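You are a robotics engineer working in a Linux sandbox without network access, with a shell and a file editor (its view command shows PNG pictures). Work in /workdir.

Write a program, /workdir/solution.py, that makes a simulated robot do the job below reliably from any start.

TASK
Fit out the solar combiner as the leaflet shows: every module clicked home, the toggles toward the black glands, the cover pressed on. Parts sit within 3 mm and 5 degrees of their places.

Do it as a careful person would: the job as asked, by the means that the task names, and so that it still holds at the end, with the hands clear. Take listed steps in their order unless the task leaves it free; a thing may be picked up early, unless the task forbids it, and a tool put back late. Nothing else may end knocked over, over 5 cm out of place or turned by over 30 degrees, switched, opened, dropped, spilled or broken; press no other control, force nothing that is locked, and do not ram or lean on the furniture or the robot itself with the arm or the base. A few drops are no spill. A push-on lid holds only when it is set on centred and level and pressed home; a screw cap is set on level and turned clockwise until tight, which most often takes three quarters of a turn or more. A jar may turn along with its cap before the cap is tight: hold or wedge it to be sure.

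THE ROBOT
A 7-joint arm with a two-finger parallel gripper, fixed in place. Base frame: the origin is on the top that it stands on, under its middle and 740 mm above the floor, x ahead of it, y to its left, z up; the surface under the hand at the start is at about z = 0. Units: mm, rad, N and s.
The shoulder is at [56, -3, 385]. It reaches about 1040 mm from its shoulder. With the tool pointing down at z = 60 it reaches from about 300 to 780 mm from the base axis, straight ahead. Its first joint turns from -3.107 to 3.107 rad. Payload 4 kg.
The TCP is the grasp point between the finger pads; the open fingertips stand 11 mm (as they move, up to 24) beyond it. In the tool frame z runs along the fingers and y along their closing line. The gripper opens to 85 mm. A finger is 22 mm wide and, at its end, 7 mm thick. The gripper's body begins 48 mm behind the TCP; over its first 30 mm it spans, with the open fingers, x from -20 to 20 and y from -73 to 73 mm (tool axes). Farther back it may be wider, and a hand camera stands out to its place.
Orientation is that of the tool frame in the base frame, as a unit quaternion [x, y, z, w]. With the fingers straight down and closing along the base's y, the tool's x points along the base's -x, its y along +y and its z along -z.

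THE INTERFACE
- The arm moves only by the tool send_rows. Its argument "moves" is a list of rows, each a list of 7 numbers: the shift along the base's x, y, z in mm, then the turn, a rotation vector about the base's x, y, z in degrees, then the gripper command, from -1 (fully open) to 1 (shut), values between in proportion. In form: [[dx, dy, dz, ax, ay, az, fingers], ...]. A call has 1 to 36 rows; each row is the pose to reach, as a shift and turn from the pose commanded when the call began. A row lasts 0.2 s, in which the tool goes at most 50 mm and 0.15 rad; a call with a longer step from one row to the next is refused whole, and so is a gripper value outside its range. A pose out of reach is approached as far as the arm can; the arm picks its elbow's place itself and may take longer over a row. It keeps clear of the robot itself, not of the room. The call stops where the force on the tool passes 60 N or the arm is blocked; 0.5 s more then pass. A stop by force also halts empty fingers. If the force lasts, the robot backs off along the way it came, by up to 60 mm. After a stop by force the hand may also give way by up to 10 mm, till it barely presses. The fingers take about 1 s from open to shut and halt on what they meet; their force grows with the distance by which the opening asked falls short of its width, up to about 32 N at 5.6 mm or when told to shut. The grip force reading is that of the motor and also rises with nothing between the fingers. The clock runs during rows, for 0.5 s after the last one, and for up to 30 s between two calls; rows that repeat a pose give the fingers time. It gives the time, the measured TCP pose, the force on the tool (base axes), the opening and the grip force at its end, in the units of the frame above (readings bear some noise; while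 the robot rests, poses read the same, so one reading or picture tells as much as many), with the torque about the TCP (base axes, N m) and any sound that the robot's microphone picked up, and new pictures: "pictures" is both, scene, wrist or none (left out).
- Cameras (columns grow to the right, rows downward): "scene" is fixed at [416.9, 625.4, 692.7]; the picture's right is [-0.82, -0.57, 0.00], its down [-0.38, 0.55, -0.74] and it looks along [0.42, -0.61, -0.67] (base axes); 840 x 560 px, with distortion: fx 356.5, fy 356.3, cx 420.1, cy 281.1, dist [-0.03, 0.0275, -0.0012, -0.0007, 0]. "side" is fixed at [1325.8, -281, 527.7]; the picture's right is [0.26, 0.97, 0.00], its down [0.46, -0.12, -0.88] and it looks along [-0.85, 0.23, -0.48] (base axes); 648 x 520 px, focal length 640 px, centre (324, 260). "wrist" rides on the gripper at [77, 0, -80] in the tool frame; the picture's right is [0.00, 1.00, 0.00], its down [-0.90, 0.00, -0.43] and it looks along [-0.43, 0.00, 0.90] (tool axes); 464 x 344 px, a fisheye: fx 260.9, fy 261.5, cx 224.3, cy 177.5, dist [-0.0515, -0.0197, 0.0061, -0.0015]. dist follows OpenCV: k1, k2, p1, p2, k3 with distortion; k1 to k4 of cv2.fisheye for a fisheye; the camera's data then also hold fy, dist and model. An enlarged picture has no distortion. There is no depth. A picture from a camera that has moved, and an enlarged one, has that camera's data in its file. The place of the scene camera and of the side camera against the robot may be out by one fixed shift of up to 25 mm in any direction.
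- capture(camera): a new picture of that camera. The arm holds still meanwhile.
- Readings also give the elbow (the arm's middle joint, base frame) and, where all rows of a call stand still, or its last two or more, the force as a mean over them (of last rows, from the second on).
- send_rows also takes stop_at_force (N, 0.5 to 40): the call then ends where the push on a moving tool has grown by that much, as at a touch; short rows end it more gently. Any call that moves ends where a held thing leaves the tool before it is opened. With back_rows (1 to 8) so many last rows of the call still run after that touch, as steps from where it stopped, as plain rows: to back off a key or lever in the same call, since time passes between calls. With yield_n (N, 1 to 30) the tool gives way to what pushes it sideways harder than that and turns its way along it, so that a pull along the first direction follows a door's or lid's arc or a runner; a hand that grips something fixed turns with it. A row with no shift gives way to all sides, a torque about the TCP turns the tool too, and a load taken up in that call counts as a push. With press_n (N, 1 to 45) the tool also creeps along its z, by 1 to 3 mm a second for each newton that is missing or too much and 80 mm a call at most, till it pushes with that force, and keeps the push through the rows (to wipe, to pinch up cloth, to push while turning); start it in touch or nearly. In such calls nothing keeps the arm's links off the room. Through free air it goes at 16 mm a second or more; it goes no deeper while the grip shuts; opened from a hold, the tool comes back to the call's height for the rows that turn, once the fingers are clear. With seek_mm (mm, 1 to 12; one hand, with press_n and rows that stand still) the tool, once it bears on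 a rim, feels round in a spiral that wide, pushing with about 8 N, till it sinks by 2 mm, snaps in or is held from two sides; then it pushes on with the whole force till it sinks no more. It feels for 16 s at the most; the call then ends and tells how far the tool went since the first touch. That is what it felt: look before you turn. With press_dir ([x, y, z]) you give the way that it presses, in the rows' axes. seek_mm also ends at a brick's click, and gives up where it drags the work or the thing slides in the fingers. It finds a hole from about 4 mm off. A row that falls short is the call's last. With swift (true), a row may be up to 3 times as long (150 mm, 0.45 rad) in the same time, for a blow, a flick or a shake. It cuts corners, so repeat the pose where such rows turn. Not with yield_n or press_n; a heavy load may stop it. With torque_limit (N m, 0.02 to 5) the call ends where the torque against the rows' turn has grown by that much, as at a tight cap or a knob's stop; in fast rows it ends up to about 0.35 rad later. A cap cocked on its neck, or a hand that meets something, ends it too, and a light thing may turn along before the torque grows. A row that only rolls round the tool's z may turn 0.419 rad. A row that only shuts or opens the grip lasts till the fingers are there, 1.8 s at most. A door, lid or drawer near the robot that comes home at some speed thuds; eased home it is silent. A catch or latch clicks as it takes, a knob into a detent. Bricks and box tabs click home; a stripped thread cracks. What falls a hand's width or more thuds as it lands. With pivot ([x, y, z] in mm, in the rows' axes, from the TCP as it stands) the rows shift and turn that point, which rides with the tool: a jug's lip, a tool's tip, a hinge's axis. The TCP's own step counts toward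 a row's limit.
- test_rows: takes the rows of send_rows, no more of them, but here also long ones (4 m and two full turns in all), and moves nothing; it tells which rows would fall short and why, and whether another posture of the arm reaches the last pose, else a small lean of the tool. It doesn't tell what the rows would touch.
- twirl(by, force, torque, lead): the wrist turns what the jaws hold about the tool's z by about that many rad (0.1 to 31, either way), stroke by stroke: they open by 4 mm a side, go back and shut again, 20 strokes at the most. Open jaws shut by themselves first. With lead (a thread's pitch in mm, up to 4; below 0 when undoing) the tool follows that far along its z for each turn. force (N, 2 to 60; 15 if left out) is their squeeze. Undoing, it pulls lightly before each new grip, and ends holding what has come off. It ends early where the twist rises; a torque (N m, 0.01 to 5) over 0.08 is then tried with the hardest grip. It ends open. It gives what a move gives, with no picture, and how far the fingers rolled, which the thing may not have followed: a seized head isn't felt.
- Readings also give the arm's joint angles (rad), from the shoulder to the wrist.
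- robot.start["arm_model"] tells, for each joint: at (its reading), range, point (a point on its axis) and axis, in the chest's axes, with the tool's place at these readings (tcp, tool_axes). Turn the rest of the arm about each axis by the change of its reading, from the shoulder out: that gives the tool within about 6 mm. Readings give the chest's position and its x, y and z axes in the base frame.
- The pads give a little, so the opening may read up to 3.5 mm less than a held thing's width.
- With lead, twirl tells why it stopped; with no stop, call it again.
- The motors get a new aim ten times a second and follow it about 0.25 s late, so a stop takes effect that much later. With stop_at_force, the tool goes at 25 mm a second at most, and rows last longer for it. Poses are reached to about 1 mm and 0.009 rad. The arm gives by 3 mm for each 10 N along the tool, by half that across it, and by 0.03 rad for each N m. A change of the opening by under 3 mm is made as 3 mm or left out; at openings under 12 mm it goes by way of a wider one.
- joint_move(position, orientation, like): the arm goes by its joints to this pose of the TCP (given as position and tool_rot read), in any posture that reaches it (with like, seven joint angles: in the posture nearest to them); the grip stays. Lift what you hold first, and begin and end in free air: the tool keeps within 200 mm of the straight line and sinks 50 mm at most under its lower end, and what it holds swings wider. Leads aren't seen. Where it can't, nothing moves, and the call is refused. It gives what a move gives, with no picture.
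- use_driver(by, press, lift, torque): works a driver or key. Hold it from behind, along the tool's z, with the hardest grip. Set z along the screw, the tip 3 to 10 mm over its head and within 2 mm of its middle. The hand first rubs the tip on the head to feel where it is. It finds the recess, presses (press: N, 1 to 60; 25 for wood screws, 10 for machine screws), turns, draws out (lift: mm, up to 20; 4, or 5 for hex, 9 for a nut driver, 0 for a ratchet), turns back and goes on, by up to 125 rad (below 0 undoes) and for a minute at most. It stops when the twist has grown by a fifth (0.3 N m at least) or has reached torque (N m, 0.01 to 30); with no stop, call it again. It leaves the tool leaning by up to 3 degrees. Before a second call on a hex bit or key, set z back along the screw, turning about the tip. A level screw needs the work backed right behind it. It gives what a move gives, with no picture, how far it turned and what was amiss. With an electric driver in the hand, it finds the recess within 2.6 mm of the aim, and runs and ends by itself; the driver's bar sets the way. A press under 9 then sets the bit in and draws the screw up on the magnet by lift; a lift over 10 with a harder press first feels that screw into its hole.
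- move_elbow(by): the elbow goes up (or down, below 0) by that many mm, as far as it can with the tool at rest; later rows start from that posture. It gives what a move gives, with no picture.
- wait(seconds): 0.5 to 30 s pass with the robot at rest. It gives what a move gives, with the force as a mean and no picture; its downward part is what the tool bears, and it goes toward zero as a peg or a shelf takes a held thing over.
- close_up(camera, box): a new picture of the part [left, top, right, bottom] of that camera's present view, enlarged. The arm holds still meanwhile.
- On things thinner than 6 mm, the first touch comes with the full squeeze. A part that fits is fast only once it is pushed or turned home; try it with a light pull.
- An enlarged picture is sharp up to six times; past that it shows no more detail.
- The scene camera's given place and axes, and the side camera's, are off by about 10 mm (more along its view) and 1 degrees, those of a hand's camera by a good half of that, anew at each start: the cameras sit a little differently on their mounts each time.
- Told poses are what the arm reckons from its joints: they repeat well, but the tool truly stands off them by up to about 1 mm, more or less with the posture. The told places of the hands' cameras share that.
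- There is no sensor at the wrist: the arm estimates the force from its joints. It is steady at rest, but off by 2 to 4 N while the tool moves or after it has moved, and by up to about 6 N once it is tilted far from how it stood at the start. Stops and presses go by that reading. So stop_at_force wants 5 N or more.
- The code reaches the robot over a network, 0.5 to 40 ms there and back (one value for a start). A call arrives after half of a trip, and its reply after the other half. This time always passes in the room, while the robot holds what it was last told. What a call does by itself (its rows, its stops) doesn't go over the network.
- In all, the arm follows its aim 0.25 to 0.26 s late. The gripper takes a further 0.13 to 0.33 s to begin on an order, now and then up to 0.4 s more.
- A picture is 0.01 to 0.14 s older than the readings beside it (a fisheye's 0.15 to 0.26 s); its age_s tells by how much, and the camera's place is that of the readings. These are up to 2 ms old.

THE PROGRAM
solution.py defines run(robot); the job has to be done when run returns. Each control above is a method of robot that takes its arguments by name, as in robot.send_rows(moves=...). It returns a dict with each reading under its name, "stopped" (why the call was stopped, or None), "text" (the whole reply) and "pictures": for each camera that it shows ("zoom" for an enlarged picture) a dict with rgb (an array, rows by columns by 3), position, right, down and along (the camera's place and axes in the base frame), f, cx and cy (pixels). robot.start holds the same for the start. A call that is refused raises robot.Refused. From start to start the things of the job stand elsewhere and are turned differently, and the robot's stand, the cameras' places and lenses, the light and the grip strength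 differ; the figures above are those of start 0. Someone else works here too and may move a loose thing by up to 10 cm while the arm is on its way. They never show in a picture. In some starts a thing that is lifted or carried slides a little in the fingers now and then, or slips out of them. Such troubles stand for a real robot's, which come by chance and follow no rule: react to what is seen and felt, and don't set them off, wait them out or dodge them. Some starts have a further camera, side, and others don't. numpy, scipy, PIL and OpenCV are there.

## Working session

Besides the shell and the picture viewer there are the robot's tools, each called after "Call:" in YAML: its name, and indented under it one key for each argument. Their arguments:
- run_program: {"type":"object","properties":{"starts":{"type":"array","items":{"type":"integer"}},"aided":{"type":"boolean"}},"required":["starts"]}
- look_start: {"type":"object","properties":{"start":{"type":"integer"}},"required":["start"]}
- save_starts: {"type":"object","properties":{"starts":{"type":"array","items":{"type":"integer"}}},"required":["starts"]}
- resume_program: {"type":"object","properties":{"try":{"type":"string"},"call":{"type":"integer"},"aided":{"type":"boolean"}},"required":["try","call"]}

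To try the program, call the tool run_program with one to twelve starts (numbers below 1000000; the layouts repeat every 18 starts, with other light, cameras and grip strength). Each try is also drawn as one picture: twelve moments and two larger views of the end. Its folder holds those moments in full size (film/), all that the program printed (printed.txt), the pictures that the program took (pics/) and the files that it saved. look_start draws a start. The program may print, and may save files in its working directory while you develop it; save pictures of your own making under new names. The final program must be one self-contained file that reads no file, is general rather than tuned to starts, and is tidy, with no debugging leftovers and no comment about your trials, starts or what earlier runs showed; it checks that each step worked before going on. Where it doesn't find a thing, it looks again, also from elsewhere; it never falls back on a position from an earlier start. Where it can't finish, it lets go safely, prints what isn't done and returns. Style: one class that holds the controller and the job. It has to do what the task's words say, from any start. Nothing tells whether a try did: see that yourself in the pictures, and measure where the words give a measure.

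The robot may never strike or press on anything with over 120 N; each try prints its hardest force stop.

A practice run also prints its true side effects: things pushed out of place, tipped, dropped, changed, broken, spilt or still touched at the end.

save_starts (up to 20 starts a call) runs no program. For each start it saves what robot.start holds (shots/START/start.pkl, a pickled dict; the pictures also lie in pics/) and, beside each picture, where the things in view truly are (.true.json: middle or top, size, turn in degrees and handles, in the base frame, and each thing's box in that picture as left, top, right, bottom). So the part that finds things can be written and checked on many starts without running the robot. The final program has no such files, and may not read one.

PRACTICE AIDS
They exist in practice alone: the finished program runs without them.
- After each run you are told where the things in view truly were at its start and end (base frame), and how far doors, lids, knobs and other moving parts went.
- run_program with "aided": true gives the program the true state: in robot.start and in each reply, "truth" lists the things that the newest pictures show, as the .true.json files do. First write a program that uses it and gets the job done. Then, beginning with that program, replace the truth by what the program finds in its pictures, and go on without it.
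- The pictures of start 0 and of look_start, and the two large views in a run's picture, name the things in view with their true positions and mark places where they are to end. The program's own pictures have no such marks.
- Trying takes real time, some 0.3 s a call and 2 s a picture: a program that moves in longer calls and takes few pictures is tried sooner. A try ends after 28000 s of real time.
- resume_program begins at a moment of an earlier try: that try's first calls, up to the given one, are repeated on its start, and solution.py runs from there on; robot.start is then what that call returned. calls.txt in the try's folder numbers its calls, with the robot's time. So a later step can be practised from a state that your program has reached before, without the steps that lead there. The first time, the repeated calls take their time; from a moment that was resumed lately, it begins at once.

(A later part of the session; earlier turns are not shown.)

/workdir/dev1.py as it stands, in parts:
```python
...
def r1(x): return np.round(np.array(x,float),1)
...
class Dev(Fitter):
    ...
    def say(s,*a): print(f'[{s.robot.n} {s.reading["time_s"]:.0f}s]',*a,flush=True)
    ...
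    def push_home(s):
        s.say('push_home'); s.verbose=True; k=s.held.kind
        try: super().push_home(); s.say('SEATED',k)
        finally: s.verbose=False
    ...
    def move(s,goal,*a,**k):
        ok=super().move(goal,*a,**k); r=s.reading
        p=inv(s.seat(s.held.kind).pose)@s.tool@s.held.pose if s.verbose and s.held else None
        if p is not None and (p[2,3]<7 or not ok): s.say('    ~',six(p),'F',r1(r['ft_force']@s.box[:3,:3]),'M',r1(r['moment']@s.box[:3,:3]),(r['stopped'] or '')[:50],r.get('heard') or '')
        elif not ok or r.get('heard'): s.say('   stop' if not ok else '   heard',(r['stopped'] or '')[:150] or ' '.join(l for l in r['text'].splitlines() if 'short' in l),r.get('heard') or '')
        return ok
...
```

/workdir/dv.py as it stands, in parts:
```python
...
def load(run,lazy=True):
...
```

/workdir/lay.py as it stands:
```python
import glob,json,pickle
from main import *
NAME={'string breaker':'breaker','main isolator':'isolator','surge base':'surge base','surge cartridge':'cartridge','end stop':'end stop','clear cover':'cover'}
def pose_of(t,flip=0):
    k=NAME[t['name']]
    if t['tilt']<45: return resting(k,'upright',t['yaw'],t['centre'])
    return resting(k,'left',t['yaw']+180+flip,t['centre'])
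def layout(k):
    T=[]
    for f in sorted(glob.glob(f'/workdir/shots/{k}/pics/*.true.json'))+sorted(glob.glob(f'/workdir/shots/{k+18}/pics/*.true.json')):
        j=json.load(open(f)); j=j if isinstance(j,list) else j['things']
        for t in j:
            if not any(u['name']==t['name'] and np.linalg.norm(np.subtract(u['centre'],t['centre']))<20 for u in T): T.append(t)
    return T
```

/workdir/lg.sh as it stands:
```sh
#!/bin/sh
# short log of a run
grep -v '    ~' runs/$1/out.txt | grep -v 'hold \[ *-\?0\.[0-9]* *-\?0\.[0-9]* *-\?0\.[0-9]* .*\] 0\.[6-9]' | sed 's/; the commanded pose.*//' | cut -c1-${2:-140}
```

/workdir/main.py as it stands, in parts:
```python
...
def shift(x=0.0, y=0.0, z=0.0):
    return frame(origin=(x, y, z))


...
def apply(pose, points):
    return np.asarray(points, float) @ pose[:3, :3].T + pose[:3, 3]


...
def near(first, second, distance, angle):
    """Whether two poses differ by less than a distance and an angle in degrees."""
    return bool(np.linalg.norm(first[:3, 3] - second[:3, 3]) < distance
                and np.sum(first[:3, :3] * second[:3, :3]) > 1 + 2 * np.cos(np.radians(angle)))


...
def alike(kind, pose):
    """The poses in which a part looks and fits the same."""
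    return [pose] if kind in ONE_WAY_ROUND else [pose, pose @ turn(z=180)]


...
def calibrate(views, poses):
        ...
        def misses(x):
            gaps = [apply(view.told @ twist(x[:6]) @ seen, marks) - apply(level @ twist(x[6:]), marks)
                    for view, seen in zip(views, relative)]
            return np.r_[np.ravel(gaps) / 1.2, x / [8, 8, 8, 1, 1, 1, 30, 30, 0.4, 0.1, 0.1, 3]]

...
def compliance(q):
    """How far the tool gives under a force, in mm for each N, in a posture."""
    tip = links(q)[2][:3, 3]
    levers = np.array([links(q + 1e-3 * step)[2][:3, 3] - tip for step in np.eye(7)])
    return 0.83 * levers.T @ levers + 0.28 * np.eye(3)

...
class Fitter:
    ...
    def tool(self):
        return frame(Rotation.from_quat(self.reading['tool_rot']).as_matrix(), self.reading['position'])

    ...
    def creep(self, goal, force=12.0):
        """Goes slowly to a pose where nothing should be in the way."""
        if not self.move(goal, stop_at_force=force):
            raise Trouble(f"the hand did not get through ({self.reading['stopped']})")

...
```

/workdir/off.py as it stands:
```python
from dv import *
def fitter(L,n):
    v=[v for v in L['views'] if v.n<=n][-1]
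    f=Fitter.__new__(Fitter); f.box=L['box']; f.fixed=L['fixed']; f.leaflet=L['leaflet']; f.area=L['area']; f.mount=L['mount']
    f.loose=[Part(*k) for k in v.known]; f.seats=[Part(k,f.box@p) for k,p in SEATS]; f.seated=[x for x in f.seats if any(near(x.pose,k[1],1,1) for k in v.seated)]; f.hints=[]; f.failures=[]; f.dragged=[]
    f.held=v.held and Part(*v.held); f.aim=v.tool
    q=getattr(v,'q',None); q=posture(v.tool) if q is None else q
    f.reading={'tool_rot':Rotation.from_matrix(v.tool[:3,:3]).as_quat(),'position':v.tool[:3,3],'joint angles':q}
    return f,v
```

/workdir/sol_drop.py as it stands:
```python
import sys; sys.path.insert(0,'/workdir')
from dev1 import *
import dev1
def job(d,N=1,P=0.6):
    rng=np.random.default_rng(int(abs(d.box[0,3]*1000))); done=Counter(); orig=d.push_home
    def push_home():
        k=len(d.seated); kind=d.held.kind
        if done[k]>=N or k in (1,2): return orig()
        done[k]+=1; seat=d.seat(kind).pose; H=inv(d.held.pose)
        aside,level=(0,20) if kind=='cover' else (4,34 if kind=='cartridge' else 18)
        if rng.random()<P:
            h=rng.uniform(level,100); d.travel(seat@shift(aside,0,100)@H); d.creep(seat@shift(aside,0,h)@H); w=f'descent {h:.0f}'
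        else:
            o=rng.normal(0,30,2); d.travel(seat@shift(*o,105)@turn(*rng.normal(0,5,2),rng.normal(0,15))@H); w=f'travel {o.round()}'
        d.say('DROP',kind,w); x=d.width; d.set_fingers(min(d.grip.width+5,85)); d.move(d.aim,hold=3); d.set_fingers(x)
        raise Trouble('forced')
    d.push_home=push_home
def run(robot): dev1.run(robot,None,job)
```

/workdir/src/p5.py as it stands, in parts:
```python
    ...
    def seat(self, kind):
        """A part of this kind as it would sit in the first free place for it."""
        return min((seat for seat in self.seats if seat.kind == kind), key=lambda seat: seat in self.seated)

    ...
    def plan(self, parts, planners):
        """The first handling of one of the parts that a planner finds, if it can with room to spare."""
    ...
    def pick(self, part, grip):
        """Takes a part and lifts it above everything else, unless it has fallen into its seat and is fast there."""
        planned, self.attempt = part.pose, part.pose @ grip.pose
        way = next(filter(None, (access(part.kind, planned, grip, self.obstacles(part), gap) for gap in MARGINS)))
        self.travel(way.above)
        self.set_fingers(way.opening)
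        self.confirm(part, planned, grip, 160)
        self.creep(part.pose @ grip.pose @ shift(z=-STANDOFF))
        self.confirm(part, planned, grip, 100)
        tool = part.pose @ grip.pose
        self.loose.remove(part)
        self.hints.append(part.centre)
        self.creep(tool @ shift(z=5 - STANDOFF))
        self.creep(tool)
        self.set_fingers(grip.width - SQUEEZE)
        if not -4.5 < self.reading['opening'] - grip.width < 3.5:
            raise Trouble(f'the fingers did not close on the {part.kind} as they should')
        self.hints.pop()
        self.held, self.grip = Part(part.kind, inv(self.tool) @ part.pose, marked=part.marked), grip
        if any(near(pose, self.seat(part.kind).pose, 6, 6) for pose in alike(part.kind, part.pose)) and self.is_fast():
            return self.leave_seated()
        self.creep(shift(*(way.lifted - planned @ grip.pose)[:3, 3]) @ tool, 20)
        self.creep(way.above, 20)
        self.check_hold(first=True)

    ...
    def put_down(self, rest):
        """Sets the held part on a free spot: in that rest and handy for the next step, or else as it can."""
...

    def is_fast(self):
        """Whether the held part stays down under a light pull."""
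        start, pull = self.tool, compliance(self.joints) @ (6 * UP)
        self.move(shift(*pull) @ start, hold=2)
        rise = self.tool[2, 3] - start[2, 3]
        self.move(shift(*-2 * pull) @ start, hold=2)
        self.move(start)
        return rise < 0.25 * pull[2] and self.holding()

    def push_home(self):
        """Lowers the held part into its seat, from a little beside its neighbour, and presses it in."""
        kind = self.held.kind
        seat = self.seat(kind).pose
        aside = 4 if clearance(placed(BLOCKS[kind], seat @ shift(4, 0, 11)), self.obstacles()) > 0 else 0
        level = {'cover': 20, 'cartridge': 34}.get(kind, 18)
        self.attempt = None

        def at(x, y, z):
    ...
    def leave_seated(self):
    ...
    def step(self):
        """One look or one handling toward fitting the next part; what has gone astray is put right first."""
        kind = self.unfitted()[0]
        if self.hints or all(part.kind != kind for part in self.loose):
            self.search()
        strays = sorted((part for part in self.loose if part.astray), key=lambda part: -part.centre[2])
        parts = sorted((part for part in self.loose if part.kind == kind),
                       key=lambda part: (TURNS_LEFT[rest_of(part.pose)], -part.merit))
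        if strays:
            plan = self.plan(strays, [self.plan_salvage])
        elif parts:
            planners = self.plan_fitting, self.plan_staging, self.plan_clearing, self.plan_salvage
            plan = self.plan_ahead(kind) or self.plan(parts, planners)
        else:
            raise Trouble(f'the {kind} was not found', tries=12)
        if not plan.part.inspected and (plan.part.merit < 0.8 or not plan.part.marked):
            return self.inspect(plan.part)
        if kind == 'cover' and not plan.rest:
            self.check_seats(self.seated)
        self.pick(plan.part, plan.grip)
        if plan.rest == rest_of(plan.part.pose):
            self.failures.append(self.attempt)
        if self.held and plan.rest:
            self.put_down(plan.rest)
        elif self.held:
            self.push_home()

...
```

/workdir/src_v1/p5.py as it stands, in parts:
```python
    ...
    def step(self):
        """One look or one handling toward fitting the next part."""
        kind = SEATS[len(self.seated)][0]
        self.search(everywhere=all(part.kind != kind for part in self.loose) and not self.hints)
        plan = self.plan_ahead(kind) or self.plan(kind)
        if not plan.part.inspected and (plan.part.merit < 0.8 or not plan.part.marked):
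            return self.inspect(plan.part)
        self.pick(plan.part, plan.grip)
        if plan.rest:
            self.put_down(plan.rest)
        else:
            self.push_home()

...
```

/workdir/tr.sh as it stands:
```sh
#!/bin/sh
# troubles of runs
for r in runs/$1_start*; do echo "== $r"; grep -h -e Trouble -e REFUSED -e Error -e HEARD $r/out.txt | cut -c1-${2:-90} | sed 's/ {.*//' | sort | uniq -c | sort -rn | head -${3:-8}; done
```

```bash
cd /workdir && sed -i 's/30, 30, 0.4, 0.1, 0.1, 3\]/30, 30, 0.05, 0.1, 0.1, 3]/' src/p2.py && ./build.sh && grep -c '0.05, 0.1, 0.1, 3' main.py && cp sol_drop.py solution.py
```

```text
1
```

Call:
run_program:
  starts: [113,114,115,116,117,118]
  aided: true

```text
start 113: the program ran to its end; ended at 3130 s after 1702 calls; force stops 0; side effects: none; picture: runs/048_start113/film.png
truly, at the start (base frame, mm): string breaker middle [640.0, -126.0, 36.0], turned 145.0 degrees; string breaker middle [638.0, -325.0, 36.0], turned 132.0 degrees; string breaker middle [695.0, -345.0, 36.0], turned 151.0 degrees; string breaker middle [713.0, -403.0, 36.0], turned 137.0 degrees; main isolator middle [527.0, -452.0, 18.0], turned -73.0 degrees; surge base middle [770.0, -506.0, 18.0], turned -96.0 degrees; surge cartridge middle [311.0, 80.0, 9.0], turned 11.0 degrees; surge cartridge middle [384.0, 3.0, 9.0], turned 40.0 degrees; end stop middle [554.0, 14.0, 5.0], turned -100.0 degrees; clear cover middle [257.0, -127.0, 39.0], turned 110.0 degrees
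truly, at the end (base frame, mm): string breaker middle [487.0, -211.0, 43.0], turned 135.0 degrees; string breaker middle [525.0, -249.0, 43.0], turned 135.0 degrees; string breaker middle [512.0, -236.0, 43.0], turned 135.0 degrees; string breaker middle [499.0, -223.0, 43.0], turned 135.0 degrees; main isolator middle [467.0, -192.0, 43.0], turned 135.0 degrees; surge base middle [442.0, -166.0, 30.0], turned 135.0 degrees; surge cartridge middle [436.0, -160.0, 51.0], turned 135.0 degrees; surge cartridge middle [448.0, -172.0, 51.0], turned -45.0 degrees; end stop middle [426.0, -150.0, 24.0], turned -45.0 degrees; clear cover middle [477.0, -201.0, 65.0], turned 135.0 degrees; leaflet middle [297.0, -537.0, 133.0], turned 142.0 degrees
done seated 10 picks 42 troubles 8 cpu 422 wall 1630

start 114: the program ran to its end; ended at 2526 s after 1528 calls; force stops 0; side effects: none; picture: runs/048_start114/film.png
truly, at the start (base frame, mm): string breaker middle [321.0, 310.0, 36.0], turned 110.0 degrees; string breaker middle [196.0, 301.0, 36.0], turned 107.0 degrees; string breaker middle [263.0, 246.0, 36.0], turned 75.0 degrees; string breaker middle [246.0, 185.0, 36.0], turned 93.0 degrees; main isolator middle [-1.0, 471.0, 18.0], turned -71.0 degrees; surge base middle [103.0, 353.0, 18.0], turned -160.0 degrees; surge cartridge middle [362.0, 587.0, 9.0], turned -41.0 degrees; surge cartridge middle [363.0, 435.0, 9.0], turned 167.0 degrees; end stop middle [244.0, 780.0, 5.0], turned -15.0 degrees; clear cover middle [80.0, 744.0, 39.0], turned 56.0 degrees; leaflet middle [-198.0, 471.0, 133.0], turned 90.0 degrees
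truly, at the end (base frame, mm): string breaker middle [195.0, 403.0, 43.0], turned 90.0 degrees; string breaker middle [195.0, 439.0, 43.0], turned 90.0 degrees; string breaker middle [195.0, 457.0, 43.0], turned 90.0 degrees; string breaker middle [195.0, 421.0, 43.0], turned 90.0 degrees; main isolator middle [195.0, 484.0, 43.0], turned 90.0 degrees; surge base middle [195.0, 520.0, 30.0], turned 90.0 degrees; surge cartridge middle [195.0, 511.0, 51.0], turned -90.0 degrees; surge cartridge middle [195.0, 528.0, 51.0], turned -90.0 degrees; end stop middle [195.0, 543.0, 24.0], turned 90.0 degrees; clear cover middle [195.0, 470.0, 65.0], turned 90.0 degrees; leaflet middle [-198.0, 471.0, 133.0], turned 90.0 degrees
done seated 10 picks 41 troubles 15 cpu 220 wall 1206

start 115: the program ran to its end; ended at 3081 s after 1727 calls; force stops 0; side effects: none; picture: runs/048_start115/film.png
truly, at the start (base frame, mm): string breaker middle [720.0, -26.0, 36.0], turned 145.0 degrees; string breaker middle [740.0, -103.0, 36.0], turned 162.0 degrees; string breaker middle [860.0, -171.0, 36.0], turned 98.0 degrees; string breaker middle [908.0, -251.0, 36.0], turned 103.0 degrees; main isolator middle [720.0, -300.0, 18.0], turned 33.0 degrees; surge base middle [655.0, -415.0, 18.0], turned -86.0 degrees; surge cartridge middle [434.0, 148.0, 9.0], turned -24.0 degrees; surge cartridge middle [520.0, 214.0, 9.0], turned 31.0 degrees; end stop middle [642.0, 122.0, 5.0], turned 137.0 degrees; clear cover middle [347.0, 63.0, 39.0], turned 132.0 degrees; leaflet middle [316.0, -271.0, 133.0], turned 150.0 degrees
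truly, at the end (base frame, mm): string breaker middle [618.0, -130.0, 43.0], turned 135.0 degrees; string breaker middle [631.0, -143.0, 43.0], turned 135.0 degrees; string breaker middle [593.0, -105.0, 43.0], turned 135.0 degrees; string breaker middle [605.0, -117.0, 43.0], turned 135.0 degrees; main isolator middle [573.0, -85.0, 43.0], turned 135.0 degrees; surge base middle [548.0, -60.0, 30.0], turned 135.0 degrees; surge cartridge middle [554.0, -65.0, 52.0], turned 136.0 degrees; surge cartridge middle [541.0, -53.0, 51.0], turned -45.0 degrees; end stop middle [532.0, -44.0, 24.0], turned 135.0 degrees; clear cover middle [583.0, -95.0, 65.0], turned 135.0 degrees; leaflet middle [316.0, -271.0, 133.0], turned 150.0 degrees
done seated 10 picks 45 troubles 17 cpu 414 wall 1574

start 116: the program ran to its end; ended at 2526 s after 1419 calls; force stops 0; side effects: none; picture: runs/048_start116/film.png
truly, at the start (base frame, mm): string breaker middle [655.0, -186.0, 36.0], turned 126.0 degrees; string breaker middle [587.0, -275.0, 36.0], turned 171.0 degrees; string breaker middle [689.0, -242.0, 36.0], turned 141.0 degrees; string breaker middle [793.0, -257.0, 36.0], turned 131.0 degrees; main isolator middle [804.0, -377.0, 18.0], turned 135.0 degrees; surge base middle [549.0, -373.0, 18.0], turned 133.0 degrees; surge cartridge middle [398.0, 17.0, 9.0], turned 37.0 degrees; surge cartridge middle [413.0, -281.0, 9.0], turned -7.0 degrees; end stop middle [283.0, 181.0, 5.0], turned -65.0 degrees; clear cover middle [293.0, -148.0, 39.0], turned 128.0 degrees
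truly, at the end (base frame, mm): string breaker middle [525.0, -178.0, 43.0], turned 135.0 degrees; string breaker middle [512.0, -165.0, 43.0], turned 135.0 degrees; string breaker middle [499.0, -153.0, 43.0], turned 135.0 degrees; string breaker middle [487.0, -140.0, 43.0], turned 135.0 degrees; main isolator middle [467.0, -121.0, 43.0], turned 135.0 degrees; surge base middle [442.0, -95.0, 30.0], turned 135.0 degrees; surge cartridge middle [448.0, -102.0, 51.0], turned -45.0 degrees; surge cartridge middle [435.0, -89.0, 51.0], turned -45.0 degrees; end stop middle [426.0, -79.0, 24.0], turned -45.0 degrees; clear cover middle [477.0, -131.0, 65.0], turned 135.0 degrees; leaflet middle [168.0, -369.0, 133.0], turned 136.0 degrees
done seated 10 picks 36 troubles 9 cpu 331 wall 1303

start 117: the program ran to its end; ended at 2577 s after 1515 calls; force stops 0; side effects: none; picture: runs/048_start117/film.png
truly, at the start (base frame, mm): string breaker middle [617.0, 214.0, 36.0], turned -159.0 degrees; string breaker middle [671.0, 216.0, 36.0], turned -176.0 degrees; string breaker middle [760.0, 165.0, 36.0], turned 157.0 degrees; string breaker middle [825.0, 355.0, 36.0], turned -152.0 degrees; main isolator middle [872.0, 126.0, 18.0], turned -51.0 degrees; surge base middle [699.0, 396.0, 18.0], turned 75.0 degrees; surge cartridge middle [283.0, 364.0, 9.0], turned 137.0 degrees; surge cartridge middle [593.0, 388.0, 9.0], turned -5.0 degrees; end stop middle [508.0, 413.0, 5.0], turned 89.0 degrees; clear cover middle [261.0, 174.0, 39.0], turned -174.0 degrees
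truly, at the end (base frame, mm): string breaker middle [547.0, 245.0, 43.0], turned 180.0 degrees; string breaker middle [529.0, 245.0, 43.0], turned -180.0 degrees; string breaker middle [511.0, 245.0, 43.0], turned 180.0 degrees; string breaker middle [493.0, 245.0, 43.0], turned -180.0 degrees; main isolator middle [466.0, 245.0, 43.0], turned -180.0 degrees; surge base middle [430.0, 245.0, 30.0], turned -180.0 degrees; surge cartridge middle [421.0, 245.0, 51.0], turned 0.0 degrees; surge cartridge middle [438.0, 245.0, 51.0], turned -180.0 degrees; end stop middle [407.0, 245.0, 24.0], turned -180.0 degrees; clear cover middle [480.0, 245.0, 65.0], turned -180.0 degrees; leaflet middle [505.0, -83.0, 133.0], turned 172.0 degrees
done seated 10 picks 41 troubles 16 cpu 249 wall 1247

start 118: the program ran to its end; ended at 5366 s after 2578 calls; force stops 0; side effects: cb breaker2 on the floor; picture: runs/048_start118/film.png
truly, at the start (base frame, mm): string breaker middle [477.0, 34.0, 36.0], turned 77.0 degrees; string breaker middle [355.0, 57.0, 36.0], turned 46.0 degrees; string breaker middle [438.0, -51.0, 36.0], turned 15.0 degrees; string breaker middle [207.0, -20.0, 36.0], turned 70.0 degrees; main isolator middle [311.0, 251.0, 18.0], turned 11.0 degrees; surge base middle [154.0, 184.0, 18.0], turned 53.0 degrees; surge cartridge middle [603.0, 158.0, 9.0], turned 175.0 degrees; surge cartridge middle [403.0, 325.0, 9.0], turned -114.0 degrees; end stop middle [676.0, 266.0, 5.0], turned -32.0 degrees; clear cover middle [617.0, 446.0, 39.0], turned 48.0 degrees
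truly, at the end (base frame, mm): string breaker middle [423.0, 147.0, 43.0], turned 45.0 degrees; string breaker middle [436.0, 160.0, 43.0], turned 45.0 degrees; string breaker middle [230.0, 295.0, -731.0], turned -121.0 degrees; string breaker middle [448.0, 173.0, 43.0], turned 45.0 degrees; main isolator middle [311.0, 251.0, 18.0], turned 11.0 degrees; surge base middle [154.0, 184.0, 18.0], turned 53.0 degrees; surge cartridge middle [603.0, 158.0, 9.0], turned 175.0 degrees; surge cartridge middle [403.0, 325.0, 9.0], turned -114.0 degrees; end stop middle [676.0, 266.0, 5.0], turned -32.0 degrees; clear cover middle [617.0, 446.0, 39.0], turned 48.0 degrees
done seated 3 picks 14 troubles 10 cpu 1836 wall 3493
```

```bash
cd /workdir; ./tr.sh 048 100 | grep -v forced; ./lg.sh 048_start118 150 | grep -v 'hold' | awk '/DROP/{c++} c>=2' | head -32
```

```text
== runs/048_start113
== runs/048_start114
      5 REFUSED joint_move it found no way there; nothing moved
      3 Trouble: the cartridge has moved in the fingers.
      2 Trouble: the arm did not get there (the held thing left the tool; the commanded pose is now the meas
      2    HEARD joint_move thud
      1 Trouble: the hand did not get through (stopped in row 3: the held thing left the tool; the commanded
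      1 Trouble: the hand did not get through (stopped in row 2: the held thing left the tool; the commanded
      1 Trouble: the hand did not get through (stopped in row 1: the held thing left the tool; the commanded
== runs/048_start115
      2 Trouble: the hand did not get through (stopped in row 3: the held thing left the tool; the commanded
      2 Trouble: the hand did not get through (stopped in row 1: the held thing left the tool; the commanded
      2 Trouble: the cover has moved in the fingers.
      1 Trouble: the hand did not get through (stopped in row 4: the held thing left the tool; the commanded
      1 Trouble: the hand did not get through (stopped in row 2: the held thing left the tool; the commanded
      1 Trouble: the breaker has moved in the fingers.
== runs/048_start116
      1 Trouble: the surge base has moved in the fingers.
      1 Trouble: the arm did not get there (the held thing left the tool; the commanded pose is now the meas
      1    HEARD joint_move thud
== runs/048_start117
      3 Trouble: the arm did not get there (the held thing left the tool; the commanded pose is now the meas
      3    HEARD joint_move thud
      2 Trouble: the hand did not get through (stopped in row 2: the held thing left the tool; the commanded
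      1 Trouble: the isolator did not get down to the table.
      1 Trouble: the hand did not get through (stopped in row 1: the held thing left the tool; the commanded
      1 Trouble: the cover has moved in the fingers.
      1 Trouble: the breaker is not where it was.
== runs/048_start118
     54 REFUSED joint_move it found no way there; nothing moved
      3 Trouble: the breaker was not found.
      2 Trouble: the hand did not get through (stopped in row 2: the held thing left the tool; the commanded
      1 Trouble: the hand did not get through (stopped in row 3: the held thing left the tool; the commanded
      1 Trouble: the breaker has moved in the fingers.
      1 Trouble: the arm did not get there (the held thing left the tool; the commanded pose is now the meas
      1    HEARD joint_move thud
[464 756s] DROP breaker travel [-56. -45.]
[466 759s]    heard  thud, thud, thud
Trouble: forced.
[473 766s]   UNSEEN string breaker [230.0, 295.0, -731.0] box [ -99.  241. -731.] tilt 90 [-740.0, -722.0]
[498 798s] study [-66. -44.  20.] calls 28 []
[552 901s] study [ 0. -0. 20.] calls 29 []
[584 993s] study [189.  26.  20.] calls 32 []
[612 1074s] study [75. 83. 20.] calls 28 []
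[643 1140s] study [-248.  206.   20.] calls 31 []
[674 1203s] study [ 52. -92.  20.] calls 31 []
[745 1364s] study [382. 142.  20.] calls 32 []
[777 1424s] study [390.  78.  20.] calls 32 []
[808 1495s] study [314. 149.  20.] calls 31 []
[829 1532s]   note - cover:up(618,446)0.58 + cover:up(615,447)0.62
[839 1566s] study [240. 131.  20.] calls 31 [('cover:up(618,446)0.86', (0), [282.0, 74.0, 37.0], 0, (2.1))]
[898 1678s] study [252.   4.  20.] calls 34 []
[932 1767s] study [-294.  340.   20.] calls 34 []
[967 1859s] study [-255.  278.   20.] calls 35 []
REFUSED joint_move it found no way there; nothing moved {'position': [254.63, 305.44, 332.1], 'like': [1.67, 0.21, 0.55, 1.94, 0.16, 0.98, 2.77], 'ori
REFUSED joint_move it found no way there; nothing moved {'position': [254.63, 305.44, 332.1], 'like': [1.67, 0.21, 0.55, 1.94, 0.16, 0.98, 2.77], 'ori
REFUSED joint_move it found no way there; nothing moved {'position': [254.63, 305.44, 332.1], 'like': [1.67, 0.21, 0.55, 1.94, 0.16, 0.98, 2.77], 'ori
REFUSED joint_move it found no way there; nothing moved {'position': [254.63, 305.44, 332.1], 'like': [1.67, 0.21, 0.55, 1.94, 0.16, 0.98, 2.77], 'ori
[971 1885s] DETOUR 0.4 0.0 [1.8, 0.1, 0.61, 2.06, 0.21, 0.93, 2.76] [1.67, 0.21, 0.55, 1.94, 0.16, 0.98, 2.77] 0.76 False
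[1002 1946s] study [  4. 128.  20.] calls 35 []
[1034 2031s] DETOUR 0.4 0.4 [1.04, -0.12, -0.02, 2.35, 0.41, 1.01, 1.15] [0.07, 0.02, 0.0, 2.23, 0.39, 0.67, 2.1] 0.34 False
REFUSED joint_move it found no way there; nothing moved {'position': [-101.92, -90.16, 368.94], 'like': [-1.54, -0.13, 1.03, 2.08, 0.04, 1.37, 0.48], 
REFUSED joint_move it found no way there; nothing moved {'position': [-85.48, -149.86, 400.64], 'like': [-1.21, -0.16, 1.0, 1.97, 0.09, 1.44, 0.88], '
REFUSED joint_move it found no way there; nothing moved {'position': [-70.06, -175.37, 415.71], 'like': [-1.06, -0.18, 0.98, 1.92, 0.1, 1.47, 1.06], '
REFUSED joint_move it found no way there; nothing moved {'position': [-61.58, -186.19, 422.64], 'like': [-1.0, -0.19, 0.97, 1.9, 0.11, 1.49, 1.14], 'o
[1043 2047s] DETOUR 0.5 0.0 [-0.94, -0.19, 0.97, 1.88, 0.12, 1.5, 1.21] [-1.0, -0.19, 0.97, 1.9, 0.11, 1.49, 1.14] 0.37 False
REFUSED joint_move it found no way there; nothing moved {'position': [-70.06, -175.37, 415.71], 'like': [-1.06, -0.18, 0.98, 1.92, 0.1, 1.47, 1.06], '
[1044 2049s] DETOUR 0.6 0.0 [-1.37, -0.15, 0.7, 1.92, 0.06, 1.48, 1.25] [-1.06, -0.18, 0.98, 1.92, 0.1, 1.47, 1.06] 0.34 False
```

```bash
cd /workdir && grep -n 'SEATED cart\|AUDIT' -B9 runs/048_start115/out.txt | cut -c1-200 | head -34
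```

```text
250-[1262 2258s]     ~ [ 0.1 -0.2  5.8  0.1  0.1  0.1] F [ 2.3 -0.1 -0.2] M [-0.   0.2  0.2] stopped in row 6: the force on the tool changed by 
251-[1263 2260s]     ~ [-0.  -0.1  5.8  0.1  0.1  0.1] F [ 3.4 -1.1  3.6] M [-0.   0.1  0.2]  
252-[1264 2261s]     ~ [-0.  -0.2  5.4 -0.2  0.2  0.2] F [ 4.  -1.3  8.1] M [-0.1  0.1  0.3]  
253-[1265 2262s]     ~ [-0.  -0.3  4.8 -0.2  0.2  0.2] F [ 4.9 -0.8 11.5] M [-0.   0.2  0.2]  
254-[1266 2263s]     ~ [ 0.1 -0.2  4.3 -0.2  0.3  0.2] F [ 4.2 -0.3 14.8] M [-0.1  0.2  0.3]  
255-[1267 2264s]     ~ [-0.2 -0.3 -0.8 -0.2  0.4  0.2] F [ 2.  -2.8  9.7] M [-0.   0.1  0.2]  snap
256-[1268 2265s]     ~ [-0.2 -0.4 -0.8 -0.4  0.7  0.2] F [ 2.4 -2.  10.2] M [0.2 0.  0.1]  
257-[1269 2266s]     ~ [-0.3 -0.4 -0.8 -0.3  0.5  0.2] F [ 1.4 -0.6  0.3] M [0.1 0.  0.1]  
258-[1277 2279s]   seat c0.75/1.3/0.1 c1.03/1.2/0.5* calls 3 [([1.2, -0.4, 0.5], 1)]
259:[1277 2279s] SEATED cartridge
--
305-[1482 2654s]     ~ [ 0.7 -0.3  1.1  0.  -0.  -0.2] F [ 5.9 -1.3  6.1] M [0.3 0.  0.1]  
306-[1483 2656s]     ~ [ 0.7 -0.3  1.  -0.1  0.  -0.1] F [ 6.8 -0.8 11.8] M [0.3 0.  0.1]  
307-[1484 2657s]     ~ [ 0.6 -0.4  0.9 -0.2  0.2 -0.1] F [ 5.9 -0.7 15.1] M [0.3 0.  0.1]  
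308-[1485 2658s]     ~ [ 0.2 -0.2  0.1 -0.2  0.3 -0.1] F [ 5.6 -1.3 18.6] M [ 0.4 -0.   0.1]  snap
309-[1486 2659s]     ~ [ 0.  -0.3  0.1 -0.4  0.7 -0.1] F [ 4.2 -1.6 13.6] M [ 0.4 -0.1  0.1]  
310-[1487 2660s]     ~ [-0.  -0.2  0.1 -0.3  0.7 -0.1] F [ 4.4 -1.7  2.2] M [ 0.3 -0.   0.1]  
311-[1492 2668s]   seat e0.79/0.6/0.7 calls 0 [([0.4, -0.4, 0.2], 0)]
312-[1492 2668s] SEATED end stop
313-[1492 2668s] inspect cover:up(487,222)0.77
314:[1498 2680s] AUDIT b0.84/0.9/0.4* b0.74/0.4/0.2* b0.78/0.3/0.7* b0.78/0.9/0.2* i0.82/0.4/0.1* s0.73/0.5/0.1 c1.06/0.7/0.6* c0.88/0.7/0.3* e0.70/1.0/0.3 calls 3 [([0.4, -0.4, 0.2], 0)]
--
317-[1514 2714s] DROP cover descent 26
318-Trouble: forced.
319-[1523 2724s]   UNSEEN clear cover [586.0, -96.0, 71.0] box [-2. -2. 71.] tilt 0 [32.0, 109.0]
320-[1552 2778s] study [-0.  1. 20.] calls 32 [('cover:up(586,-97)0.77', (1), [-3.0, -1.0, 69.0], 1, (2.4))]
321-[1552 2778s] PICK cover:up(586,-97)0.77 w 14 tilt 0
322-[1569 2814s]   hold [ 0.1  0.   0.3  0.   0.  -0. ] 0.57 open 14.1
323-[1569 2814s] put_down upright
324-[1572 2818s]   hold [0. 0. 0. 0. 0. 0.] 0.56 open 14.1
325-[1576 2824s]   hold [0. 0. 0. 0. 0. 0.] 0.55 open 14.1
326:[1586 2844s] AUDIT b0.83/0.6/0.7* b0.77/0.6/0.7* b0.81/0.6/0.9* b0.83/0.5/0.5* i0.82/0.2/0.0* s0.73/0.2/0.0 c1.07/0.8/0.6* c0.88/0.9/0.2* e0.73/1.3/0.2 calls 4 [([0.4, -0.4, 0.2], 0)]
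327-[1586 2844s] PICK cover:up(448,179)0.68 w 14 tilt 0
328-[1601 2869s]   hold [-0.3  0.   0.2  0.   0.  -0. ] 0.45 open 14.1
```

```bash
cd /workdir && cat > t70.py <<'E'
from off import *
import sys
L=load(sys.argv[1]); last=None
for v in L['views']:
    T=[(tuple(t['centre']),t['tilt'],tuple(t['foot_top_z']),round(t['yaw']) if 'yaw' in t else None) for t in v.truth or [] if 'cartridge' in t['name'] and 45<t['centre'][2]<56 and abs(apply(inv(L['box']),t['centre'])[1])<6]
    if T and T!=last and (last is None or len(T)>=len(last)): print(v.n,T); last=T
E
python3 t70.py 048_start115; grep -n 'SEATED cart' -B14 runs/048_start115/out.txt | cut -c1-170 | head -5;  sed -n '205,249p' runs/048_start115/out.txt | grep -v 'hold \[0. 0. 0.' | cut -c1-150
```

```text
1063 [((553.0, -65.0, 52.0), 1, (31.0, 74.0), 136)]
1109 [((553.0, -65.0, 52.0), 0, (31.0, 73.0), 136)]
1177 [((553.0, -65.0, 52.0), 0, (31.0, 73.0), 136), ((540.0, -53.0, 51.0), 0, (30.0, 72.0), -44)]
1273 [((554.0, -65.0, 52.0), 1, (31.0, 73.0), 136), ((541.0, -53.0, 51.0), 1, (29.0, 72.0), -45)]
1491 [((554.0, -65.0, 52.0), 0, (31.0, 73.0), 136), ((541.0, -53.0, 51.0), 0, (29.0, 72.0), -45)]
245-[1239 2218s] PICK cartr:up(535,201)1.08* w 45 tilt 0
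246-[1253 2246s]   hold [ 0.1 -0.   0.2  0.   0.   0. ] 0.84 open 45.2
247-[1253 2246s] push_home
248-[1256 2250s]   hold [-0.4  0.3 -3.   0.1  0.1 -0. ] 0.75 open 44.8
249-[1259 2254s]   hold [0. 0. 0. 0. 0. 0.] 0.73 open 44.8
[979 1724s]   note - cartr:le(521,213)0.70* + cartr:le(521,213)0.73
[989 1744s]   hold [-0.1  0.1  0.2  0.   0.  -0. ] 0.8 open 42.0
[989 1744s] put_down left
[1003 1768s] PICK cartr:le(748,31)0.94* w 45 tilt 45
[1021 1801s]   hold [ 0.2 -0.1  0.1 -0.  -0.  -0. ] 0.91 open 44.8
[1021 1801s] put_down upright
[1033 1825s]    stop stopped in row 10: the force on the tool changed by as much as was asked; the commanded pose now lies on the row's line, as far a
[1038 1834s] PICK cartr:up(641,-372)0.83* w 45 tilt 0
[1052 1857s]   hold [ 0.3  0.   0.2 -0.2 -0.  -0. ] 0.71 open 44.8
[1054 1861s] DROP cartridge descent 94
Trouble: forced.
[1063 1871s]   UNSEEN surge cartridge [553.0, -65.0, 52.0] box [43. -0. 52.] tilt 1 [31.0, 74.0]
[1092 1923s] study [45.  0. 20.] calls 32 [('cartr:up(553,-66)1.02*', (1), [42.0, 0.0, 52.0], 1, (1.0))]
[1092 1923s] PICK cartr:up(553,-66)1.02* w 45 tilt 0
[1110 1964s]   seat c1.01/2.7/1.2* calls 0 [([2.2, -0.5, 1.5], 0)]
[1110 1964s] inspect cartr:le(521,212)0.83
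[1117 1978s] PICK cartr:le(520,213)1.03* w 45 tilt 45
[1133 2007s]   hold [ 0.3 -0.   0.1 -0.  -0.   0. ] 0.89 open 44.8
[1133 2007s] put_down upright
[1139 2018s]   hold [-2.   0.2 -1.7 -0.1 -0.3 -0.1] 0.83 open 44.8
[1144 2027s]    stop stopped in row 10: the force on the tool changed by as much as was asked; the commanded pose now lies on the row's line, as far a
[1149 2036s] PICK cartr:up(493,284)0.81* w 45 tilt 0
[1165 2073s]   hold [ 0.   0.3  0.3 -0.2 -0.   0. ] 0.71 open 44.8
[1168 2081s] DROP cartridge descent 70
Trouble: forced.
[1177 2091s]   UNSEEN surge cartridge [540.0, -53.0, 51.0] box [61.  0. 51.] tilt 0 [30.0, 72.0]
[1206 2141s] study [63.  0. 20.] calls 32 [('cartr:up(540,-53)1.00*', (1), [61.0, 0.0, 50.0], 1, (1.2))]
[1206 2141s] PICK cartr:up(540,-53)1.00* w 45 tilt 1
[1220 2179s]    heard  snap
[1223 2184s]    heard  pop
[1226 2188s]   hold [-0.2 -0.1  0.3  0.  -0.  -0. ] 0.76 open 45.2
[1226 2188s] put_down upright
[1234 2200s]    stop stopped in row 10: the force on the tool changed by as much as was asked; the commanded pose now lies on the row's line, as far a
[1239 2218s] PICK cartr:up(535,201)1.08* w 45 tilt 0
[1253 2246s]   hold [ 0.1 -0.   0.2  0.   0.   0. ] 0.84 open 45.2
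[1253 2246s] push_home
[1256 2250s]   hold [-0.4  0.3 -3.   0.1  0.1 -0. ] 0.75 open 44.8
```

```bash
cd /workdir && cat > solution.py <<'E'
import sys; sys.path.insert(0,'/workdir')
from dev1 import *
import dev1
def job(d):
    orig=d.leave_seated; done=set()
    def leave():
        k=d.held.kind
        if k in done: return orig()
        done.add(k); d.verbose=False
        start=d.tool; give=compliance(d.joints); f0=np.array(d.reading['ft_force'])
        for load in (4,8,12,16,20,25,30):
            d.move(shift(*give@(load*UP))@start,hold=2); r=d.reading
            d.say('PULL',k,load,'rise',round(d.tool[2,3]-start[2,3],1),'F',r1(r['ft_force']-f0),r.get('heard'))
            if r.get('heard') or d.tool[2,3]-start[2,3]>5: break
        else:
            d.move(start); return orig()
        d.move(shift(z=30)@start,stop_at_force=20); d.move(shift(z=100)@start,stop_at_force=20)
        d.push_home()
    d.leave_seated=leave
def run(robot): dev1.run(robot,None,job)
E
```

```text
(no output)
```

Call:
run_program:
  starts: [110]
  aided: true

```text
start 110: the program ran to its end; ended at 1521 s after 949 calls; force stops 0; side effects: none; picture: runs/049_start110/film.png
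truly, at the start (base frame, mm): string breaker middle [578.0, 314.0, 36.0], turned -134.0 degrees; string breaker middle [658.0, 317.0, 36.0], turned -129.0 degrees; string breaker middle [708.0, 381.0, 36.0], turned -162.0 degrees; string breaker middle [573.0, 416.0, 36.0], turned -127.0 degrees; main isolator middle [555.0, 131.0, 18.0], turned 100.0 degrees; surge base middle [564.0, 517.0, 18.0], turned -130.0 degrees; surge cartridge middle [400.0, 477.0, 9.0], turned 106.0 degrees; surge cartridge middle [303.0, 268.0, 9.0], turned 161.0 degrees; end stop middle [394.0, 361.0, 5.0], turned -48.0 degrees; clear cover middle [321.0, -30.0, 39.0], turned -150.0 degrees
truly, at the end (base frame, mm): string breaker middle [471.0, 252.0, 43.0], turned -135.0 degrees; string breaker middle [496.0, 277.0, 43.0], turned -135.0 degrees; string breaker middle [458.0, 239.0, 43.0], turned -135.0 degrees; string breaker middle [484.0, 265.0, 43.0], turned -135.0 degrees; main isolator middle [439.0, 220.0, 43.0], turned -135.0 degrees; surge base middle [414.0, 195.0, 30.0], turned -135.0 degrees; surge cartridge middle [420.0, 201.0, 51.0], turned -135.0 degrees; surge cartridge middle [407.0, 188.0, 51.0], turned -135.0 degrees; end stop middle [397.0, 178.0, 24.0], turned -135.0 degrees; clear cover middle [449.0, 230.0, 65.0], turned -135.0 degrees; leaflet middle [626.0, -89.0, 133.0], turned -142.0 degrees
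done seated 10 picks 20 troubles 1 cpu 68 wall 566
```

```bash
cd /workdir && grep -h 'PULL\|Trouble\|SEATED' runs/049*/out.txt | cut -c1-120
```

```text
[96 159s] PULL breaker 4 rise 0.0 F [-1.7 -0.8 -5.2] None
[97 160s] PULL breaker 8 rise 0.0 F [-2.6 -0.9 -8.9] None
[98 162s] PULL breaker 12 rise 0.0 F [ -2.9  -0.9 -15.6] None
[99 163s] PULL breaker 16 rise 10.0 F [-4.5 -5.4 -3.6] pop
[121 194s] SEATED breaker
[121 194s] SEATED breaker
[155 243s] SEATED breaker
[192 300s] SEATED breaker
[259 409s] SEATED breaker
[326 526s] PULL isolator 4 rise 0.0 F [ 0.8  0.8 -4.2] None
[327 527s] PULL isolator 8 rise 0.0 F [ 0.5  0.4 -8.5] None
[328 528s] PULL isolator 12 rise 0.0 F [ -0.8  -0.2 -10.7] None
[329 529s] PULL isolator 16 rise 0.0 F [  0.1  -0.1 -15.7] None
[330 530s] PULL isolator 20 rise 0.0 F [ -0.7  -0.1 -20.1] None
[331 532s] PULL isolator 25 rise 10.3 F [-5.3 -3.4 -4.9] pop
[353 562s] SEATED isolator
[353 562s] SEATED isolator
[451 727s] PULL surge base 4 rise 0.0 F [-0.9 -0.2 -5.8] None
[452 728s] PULL surge base 8 rise 0.0 F [ -3.5  -1.6 -11.8] None
[453 729s] PULL surge base 12 rise 0.0 F [ -4.6  -2.1 -15. ] None
[454 730s] PULL surge base 16 rise 0.0 F [ -5.   -2.1 -19.1] None
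[455 732s] PULL surge base 20 rise 9.2 F [-6.4 -4.6 -3.5] pop
[478 764s] SEATED surge base
[478 764s] SEATED surge base
[554 900s] PULL cartridge 4 rise 0.1 F [ 0.8  0.1 -5.8] None
[555 901s] PULL cartridge 8 rise 0.5 F [-1.7 -0.9 -8.9] None
[556 902s] PULL cartridge 12 rise 1.8 F [-3.2 -1.2 -9.9] None
[557 903s] PULL cartridge 16 rise 3.5 F [ -3.3  -1.4 -10.9] None
[558 904s] PULL cartridge 20 rise 4.7 F [ -4.4  -2.1 -11.2] None
[559 905s] PULL cartridge 25 rise 9.0 F [-5.6 -3.2 -6.2] None
[582 936s] SEATED cartridge
[582 936s] SEATED cartridge
[686 1104s] SEATED cartridge
Trouble: the end stop has moved in the fingers.
[843 1370s] PULL end stop 4 rise 0.0 F [-0.5 -0.6 -1.9] None
[844 1372s] PULL end stop 8 rise 0.1 F [-0.6 -0.6 -6.3] None
[845 1373s] PULL end stop 12 rise 0.1 F [-0.2 -0.2 -9.1] None
[846 1374s] PULL end stop 16 rise 0.1 F [ -0.4  -0.3 -14.1] None
[847 1375s] PULL end stop 20 rise 7.5 F [-3.7 -1.7 -4.3] pop
[872 1410s] SEATED end stop
[872 1410s] SEATED end stop
[912 1480s] PULL cover 4 rise 0.1 F [ 0.6 -2.3 -5.4] None
[913 1482s] PULL cover 8 rise 0.1 F [-0.9 -3.3 -9. ] None
[914 1483s] PULL cover 12 rise 0.1 F [  0.2  -2.8 -13.7] None
[915 1484s] PULL cover 16 rise 0.2 F [  0.3  -2.8 -17.1] None
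[916 1485s] PULL cover 20 rise 0.2 F [ -1.3  -3.5 -19.6] None
[917 1486s] PULL cover 25 rise 11.8 F [-0.1 -0.5 -4.4] pop
[940 1518s] SEATED cover
[940 1518s] SEATED cover
```

```bash
cd /workdir && sed -n '/^\[54[4-9]/,/^\[562/p' runs/049*/out.txt | cut -c1-130 | head -24
```

```text
[546 891s]     ~ [ 0.1  0.1  6.3  0.3 -0.  -0.2] F [-0.2  1.5  1.2] M [-0.1 -0.1  0. ] stopped in row 5: the force on the tool cha
[547 892s]     ~ [ 0.1  0.1  6.3  0.3 -0.  -0.2] F [2.2 0.8 6.6] M [-0.2 -0.2  0. ]  
[548 893s]     ~ [ 0.1  0.1  6.1  0.3 -0.  -0.2] F [ 1.8  1.  10. ] M [-0.2 -0.2  0. ]  
[549 894s]     ~ [-0.1  0.1  5.5  0.2  0.2 -0.2] F [ 0.9  1.2 12.6] M [-0.2 -0.2 -0. ]  
[550 895s]     ~ [ 0.1  0.   4.5  0.4  0.3 -0.2] F [ 0.8  1.6 16.3] M [-0.2 -0.2 -0. ]  
[551 896s]     ~ [ 0.3  0.1 -0.2  0.3  0.3 -0.2] F [-0.9  2.2  9. ] M [-0.3 -0.2 -0. ]  snap
[552 897s]     ~ [ 0.2  0.1 -0.4 -0.1  0.7 -0.2] F [-0.   2.  12.8] M [-0.2 -0.3 -0. ]  
[553 898s]     ~ [ 0.3  0.1 -0.3 -0.1  0.5 -0.2] F [-1.4  1.6  1. ] M [-0.2 -0.2 -0. ]  
[554 900s] PULL cartridge 4 rise 0.1 F [ 0.8  0.1 -5.8] None
[555 901s] PULL cartridge 8 rise 0.5 F [-1.7 -0.9 -8.9] None
[556 902s] PULL cartridge 12 rise 1.8 F [-3.2 -1.2 -9.9] None
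[557 903s] PULL cartridge 16 rise 3.5 F [ -3.3  -1.4 -10.9] None
[558 904s] PULL cartridge 20 rise 4.7 F [ -4.4  -2.1 -11.2] None
[559 905s] PULL cartridge 25 rise 9.0 F [-5.6 -3.2 -6.2] None
[560 907s]    heard  pop
[561 910s] push_home
[564 912s]   hold [0. 0. 0. 0. 0. 0.] 0.91 open 44.8
[567 916s]   hold [0. 0. 0. 0. 0. 0.] 0.79 open 44.8
[570 921s]     ~ [ 0.   0.1  6.2 -0.  -0.2 -0.2] F [-0.8  1.2  0.8] M [-0.1 -0.3 -0. ] stopped in row 5: the force on the tool cha
[571 922s]     ~ [-0.1  0.2  6.2 -0.  -0.2 -0.2] F [2.3 2.  6.6] M [-0.1 -0.3 -0. ]  
[572 923s]     ~ [-0.1  0.2  6.  -0.  -0.2 -0.2] F [1.3 0.6 9.9] M [-0.1 -0.3 -0. ]  
[573 924s]     ~ [-0.   0.2  5.3  0.   0.1 -0.2] F [ 0.4  1.  12.8] M [-0.2 -0.3 -0. ]  
[574 925s]     ~ [-0.2 -0.   4.6  0.1  0.2 -0.2] F [-0.1  1.3 16.4] M [-0.1 -0.3 -0. ]  
[575 926s]     ~ [ 0.3 -0.  -0.4  0.   0.3 -0.2] F [-3.3  2.2  9.1] M [-0.1 -0.4 -0. ]  snap
```

```bash
cd /workdir && python3 - <<'E'
import re
def sub(f,a,b):
    s=open(f).read(); assert s.count(a)==1,(f,a,s.count(a)); open(f,'w').write(s.replace(a,b))
s=open('src/p5.py').read()
a=s.index('    def is_fast(self):'); b=s.index('    def push_home(self):'); open('src/p5.py','w').write(s[:a]+s[b:])
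sub('src/p5.py','"""Takes a part and lifts it above everything else, unless it has fallen into its seat and is fast there."""','"""Takes a part and lifts it above everything else; one that has fallen into the box may need a firm pull."""')
sub('src/p5.py','''        if any(near(pose, self.seat(part.kind).pose, 6, 6) for pose in alike(part.kind, part.pose)) and self.is_fast():
            return self.leave_seated()
        self.creep(shift(*(way.lifted - planned @ grip.pose)[:3, 3]) @ tool, 20)
''','''        self.creep(shift(*(way.lifted - planned @ grip.pose)[:3, 3]) @ tool, 30 if part.astray else 20)
''')
sub('src/p5.py','''        if self.held and plan.rest:
            self.put_down(plan.rest)
        elif self.held:
''','''        if plan.rest:
            self.put_down(plan.rest)
        else:
''')
sub('src/p5.py',"was not found', tries=12)","was not found', tries=15)")
E
./build.sh; ./lg.sh 048_start117 150 | grep -B7 -A4 'did not get down'; cp sol_drop.py solution.py
```

```text
[568 967s] DROP isolator descent 62
Trouble: forced.
[577 977s]   UNSEEN main isolator [462.0, 245.0, 43.0] box [19.  0. 43.] tilt 0 [7.0, 78.0]
[605 1021s] study [18.  0. 20.] calls 31 [('isola:up(462,245)0.92*', (1), [18.0, 0.0, 42.0], 0, (1.4))]
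[605 1021s] PICK isola:up(462,245)0.92* w 45 tilt 0
[625 1084s] put_down upright
[633 1097s]    stop stopped in row 8: the force on the tool changed by as much as was asked
Trouble: the isolator did not get down to the table.
[638 1105s]   hold [-0.3 -0.  -6.6  0.1  0.   0. ] 0.84 open 44.8
[638 1105s] put_down upright
[646 1118s]    stop stopped in row 10: the force on the tool changed by as much as was asked
[651 1126s] PICK isola:up(408,410)1.01* w 45 tilt 0
```

```bash
cd /workdir && python3 - <<'E'
import ast,re,collections
s=open('main.py').read(); t=ast.parse(s)
names=collections.Counter(re.findall(r'[A-Za-z_][A-Za-z_0-9]*',s))
for n in ast.walk(t):
    if isinstance(n,(ast.FunctionDef,ast.ClassDef)) and names[n.name]<2: print('unused',n.name)
    if isinstance(n,ast.Name) and isinstance(n.ctx,ast.Store) and names[n.id]<2: print('unused',n.id)
    if isinstance(n,ast.alias) and names[n.asname or n.name]<2: print('unused import',n.name)
    if isinstance(n,ast.FunctionDef):
        src=ast.get_source_segment(s,n); c=collections.Counter(re.findall(r'[A-Za-z_][A-Za-z_0-9]*',src))
        for a in n.args.args:
            if c[a.arg]<2 and a.arg!='self': print('unused arg',n.name,a.arg)
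        for m in ast.walk(n):
            if isinstance(m,ast.Name) and isinstance(m.ctx,ast.Store) and c[m.id]<2 and m.id!='_': print('unused local',n.name,m.id)
for i,l in enumerate(s.splitlines(),1):
    if len(l)>120: print(i,len(l),l.strip())
print(len(s.splitlines()))
E
```

```text
499 123 slopes = np.array([((project(view, apply(moved, seen.points)) - seen.pixels) * seen.across).sum(1) for moved in moves])
765 125 options = [examine(view, kind, pose, others, yaw_spread=7) for kind, pose in candidates(view, free, kinds, pixel)
766 126 if clearance(placed(BLOCKS[kind], pose), furniture) > -5 and in_sight(view, kind, pose, others) >= 0.5]
779 123 part.pose, part.merit = max((part.pose, part.merit), (pose, other.merit), key=lambda fitted: fitted[1])
881 123 ratings = [colour_rating(view, kind, pose, others, True) for view in views if in_sight(view, kind, pose, others) > 0.2]
900 124 and clearance(placed(opaque(kind), pose), firm) > -5 and clearance(placed(BLOCKS[kind], pose), around) < 6):
1004 121 yield from (grip for grip in grips if clearance(placed(HAND_BODY, pose @ grip.pose), nearby, 9) > margin + 4)
1101 122 clearance(np.r_[placed(np.r_[HAND_BODY, fingers(0, 0)], stop), forearm(q)], np.r_[TABLE, obstacles]) > 1.5
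1121 121 SEARCH_GRIDS = (((-320, -130), (-320, 120), (-100, 120), (-100, -130), (120, -130), (120, 120), (320, 120), (320, -130)),
1126 124 ROUND_VIEWS = ((0, 0), (0, 0.5), (-0.35, 0.35), (-0.5, 0), (-0.35, -0.35), (0, -0.5), (0.35, -0.35), (0.5, 0), (0.35, 0.35))
1386 121 """Looks for the parts that are not known: where they last were, all over the table, and at what is odd there."""
1410 122 """Works out anew from close by how a part lies; a cartridge's window and the end stop's notch need side views."""
1488 121 if access(part.kind, part.pose, grip, obstacles, margin) and not self.worn_out(tool) and self.good_stage(
1497 129 grips = (grip for grip in any_grips(part.kind, part.pose, obstacles, margin) if not self.worn_out(part.pose @ grip.pose))
1502 127 if self.good_stage(part.kind, grip, rest, spots, obstacles, posture(part.pose @ grip.pose), 8) is not None:
1524 123 if not any(access(part.kind, part.pose, grip, later, 4) for grip in carrying_grips(part.kind, rest, rest)):
1811
```

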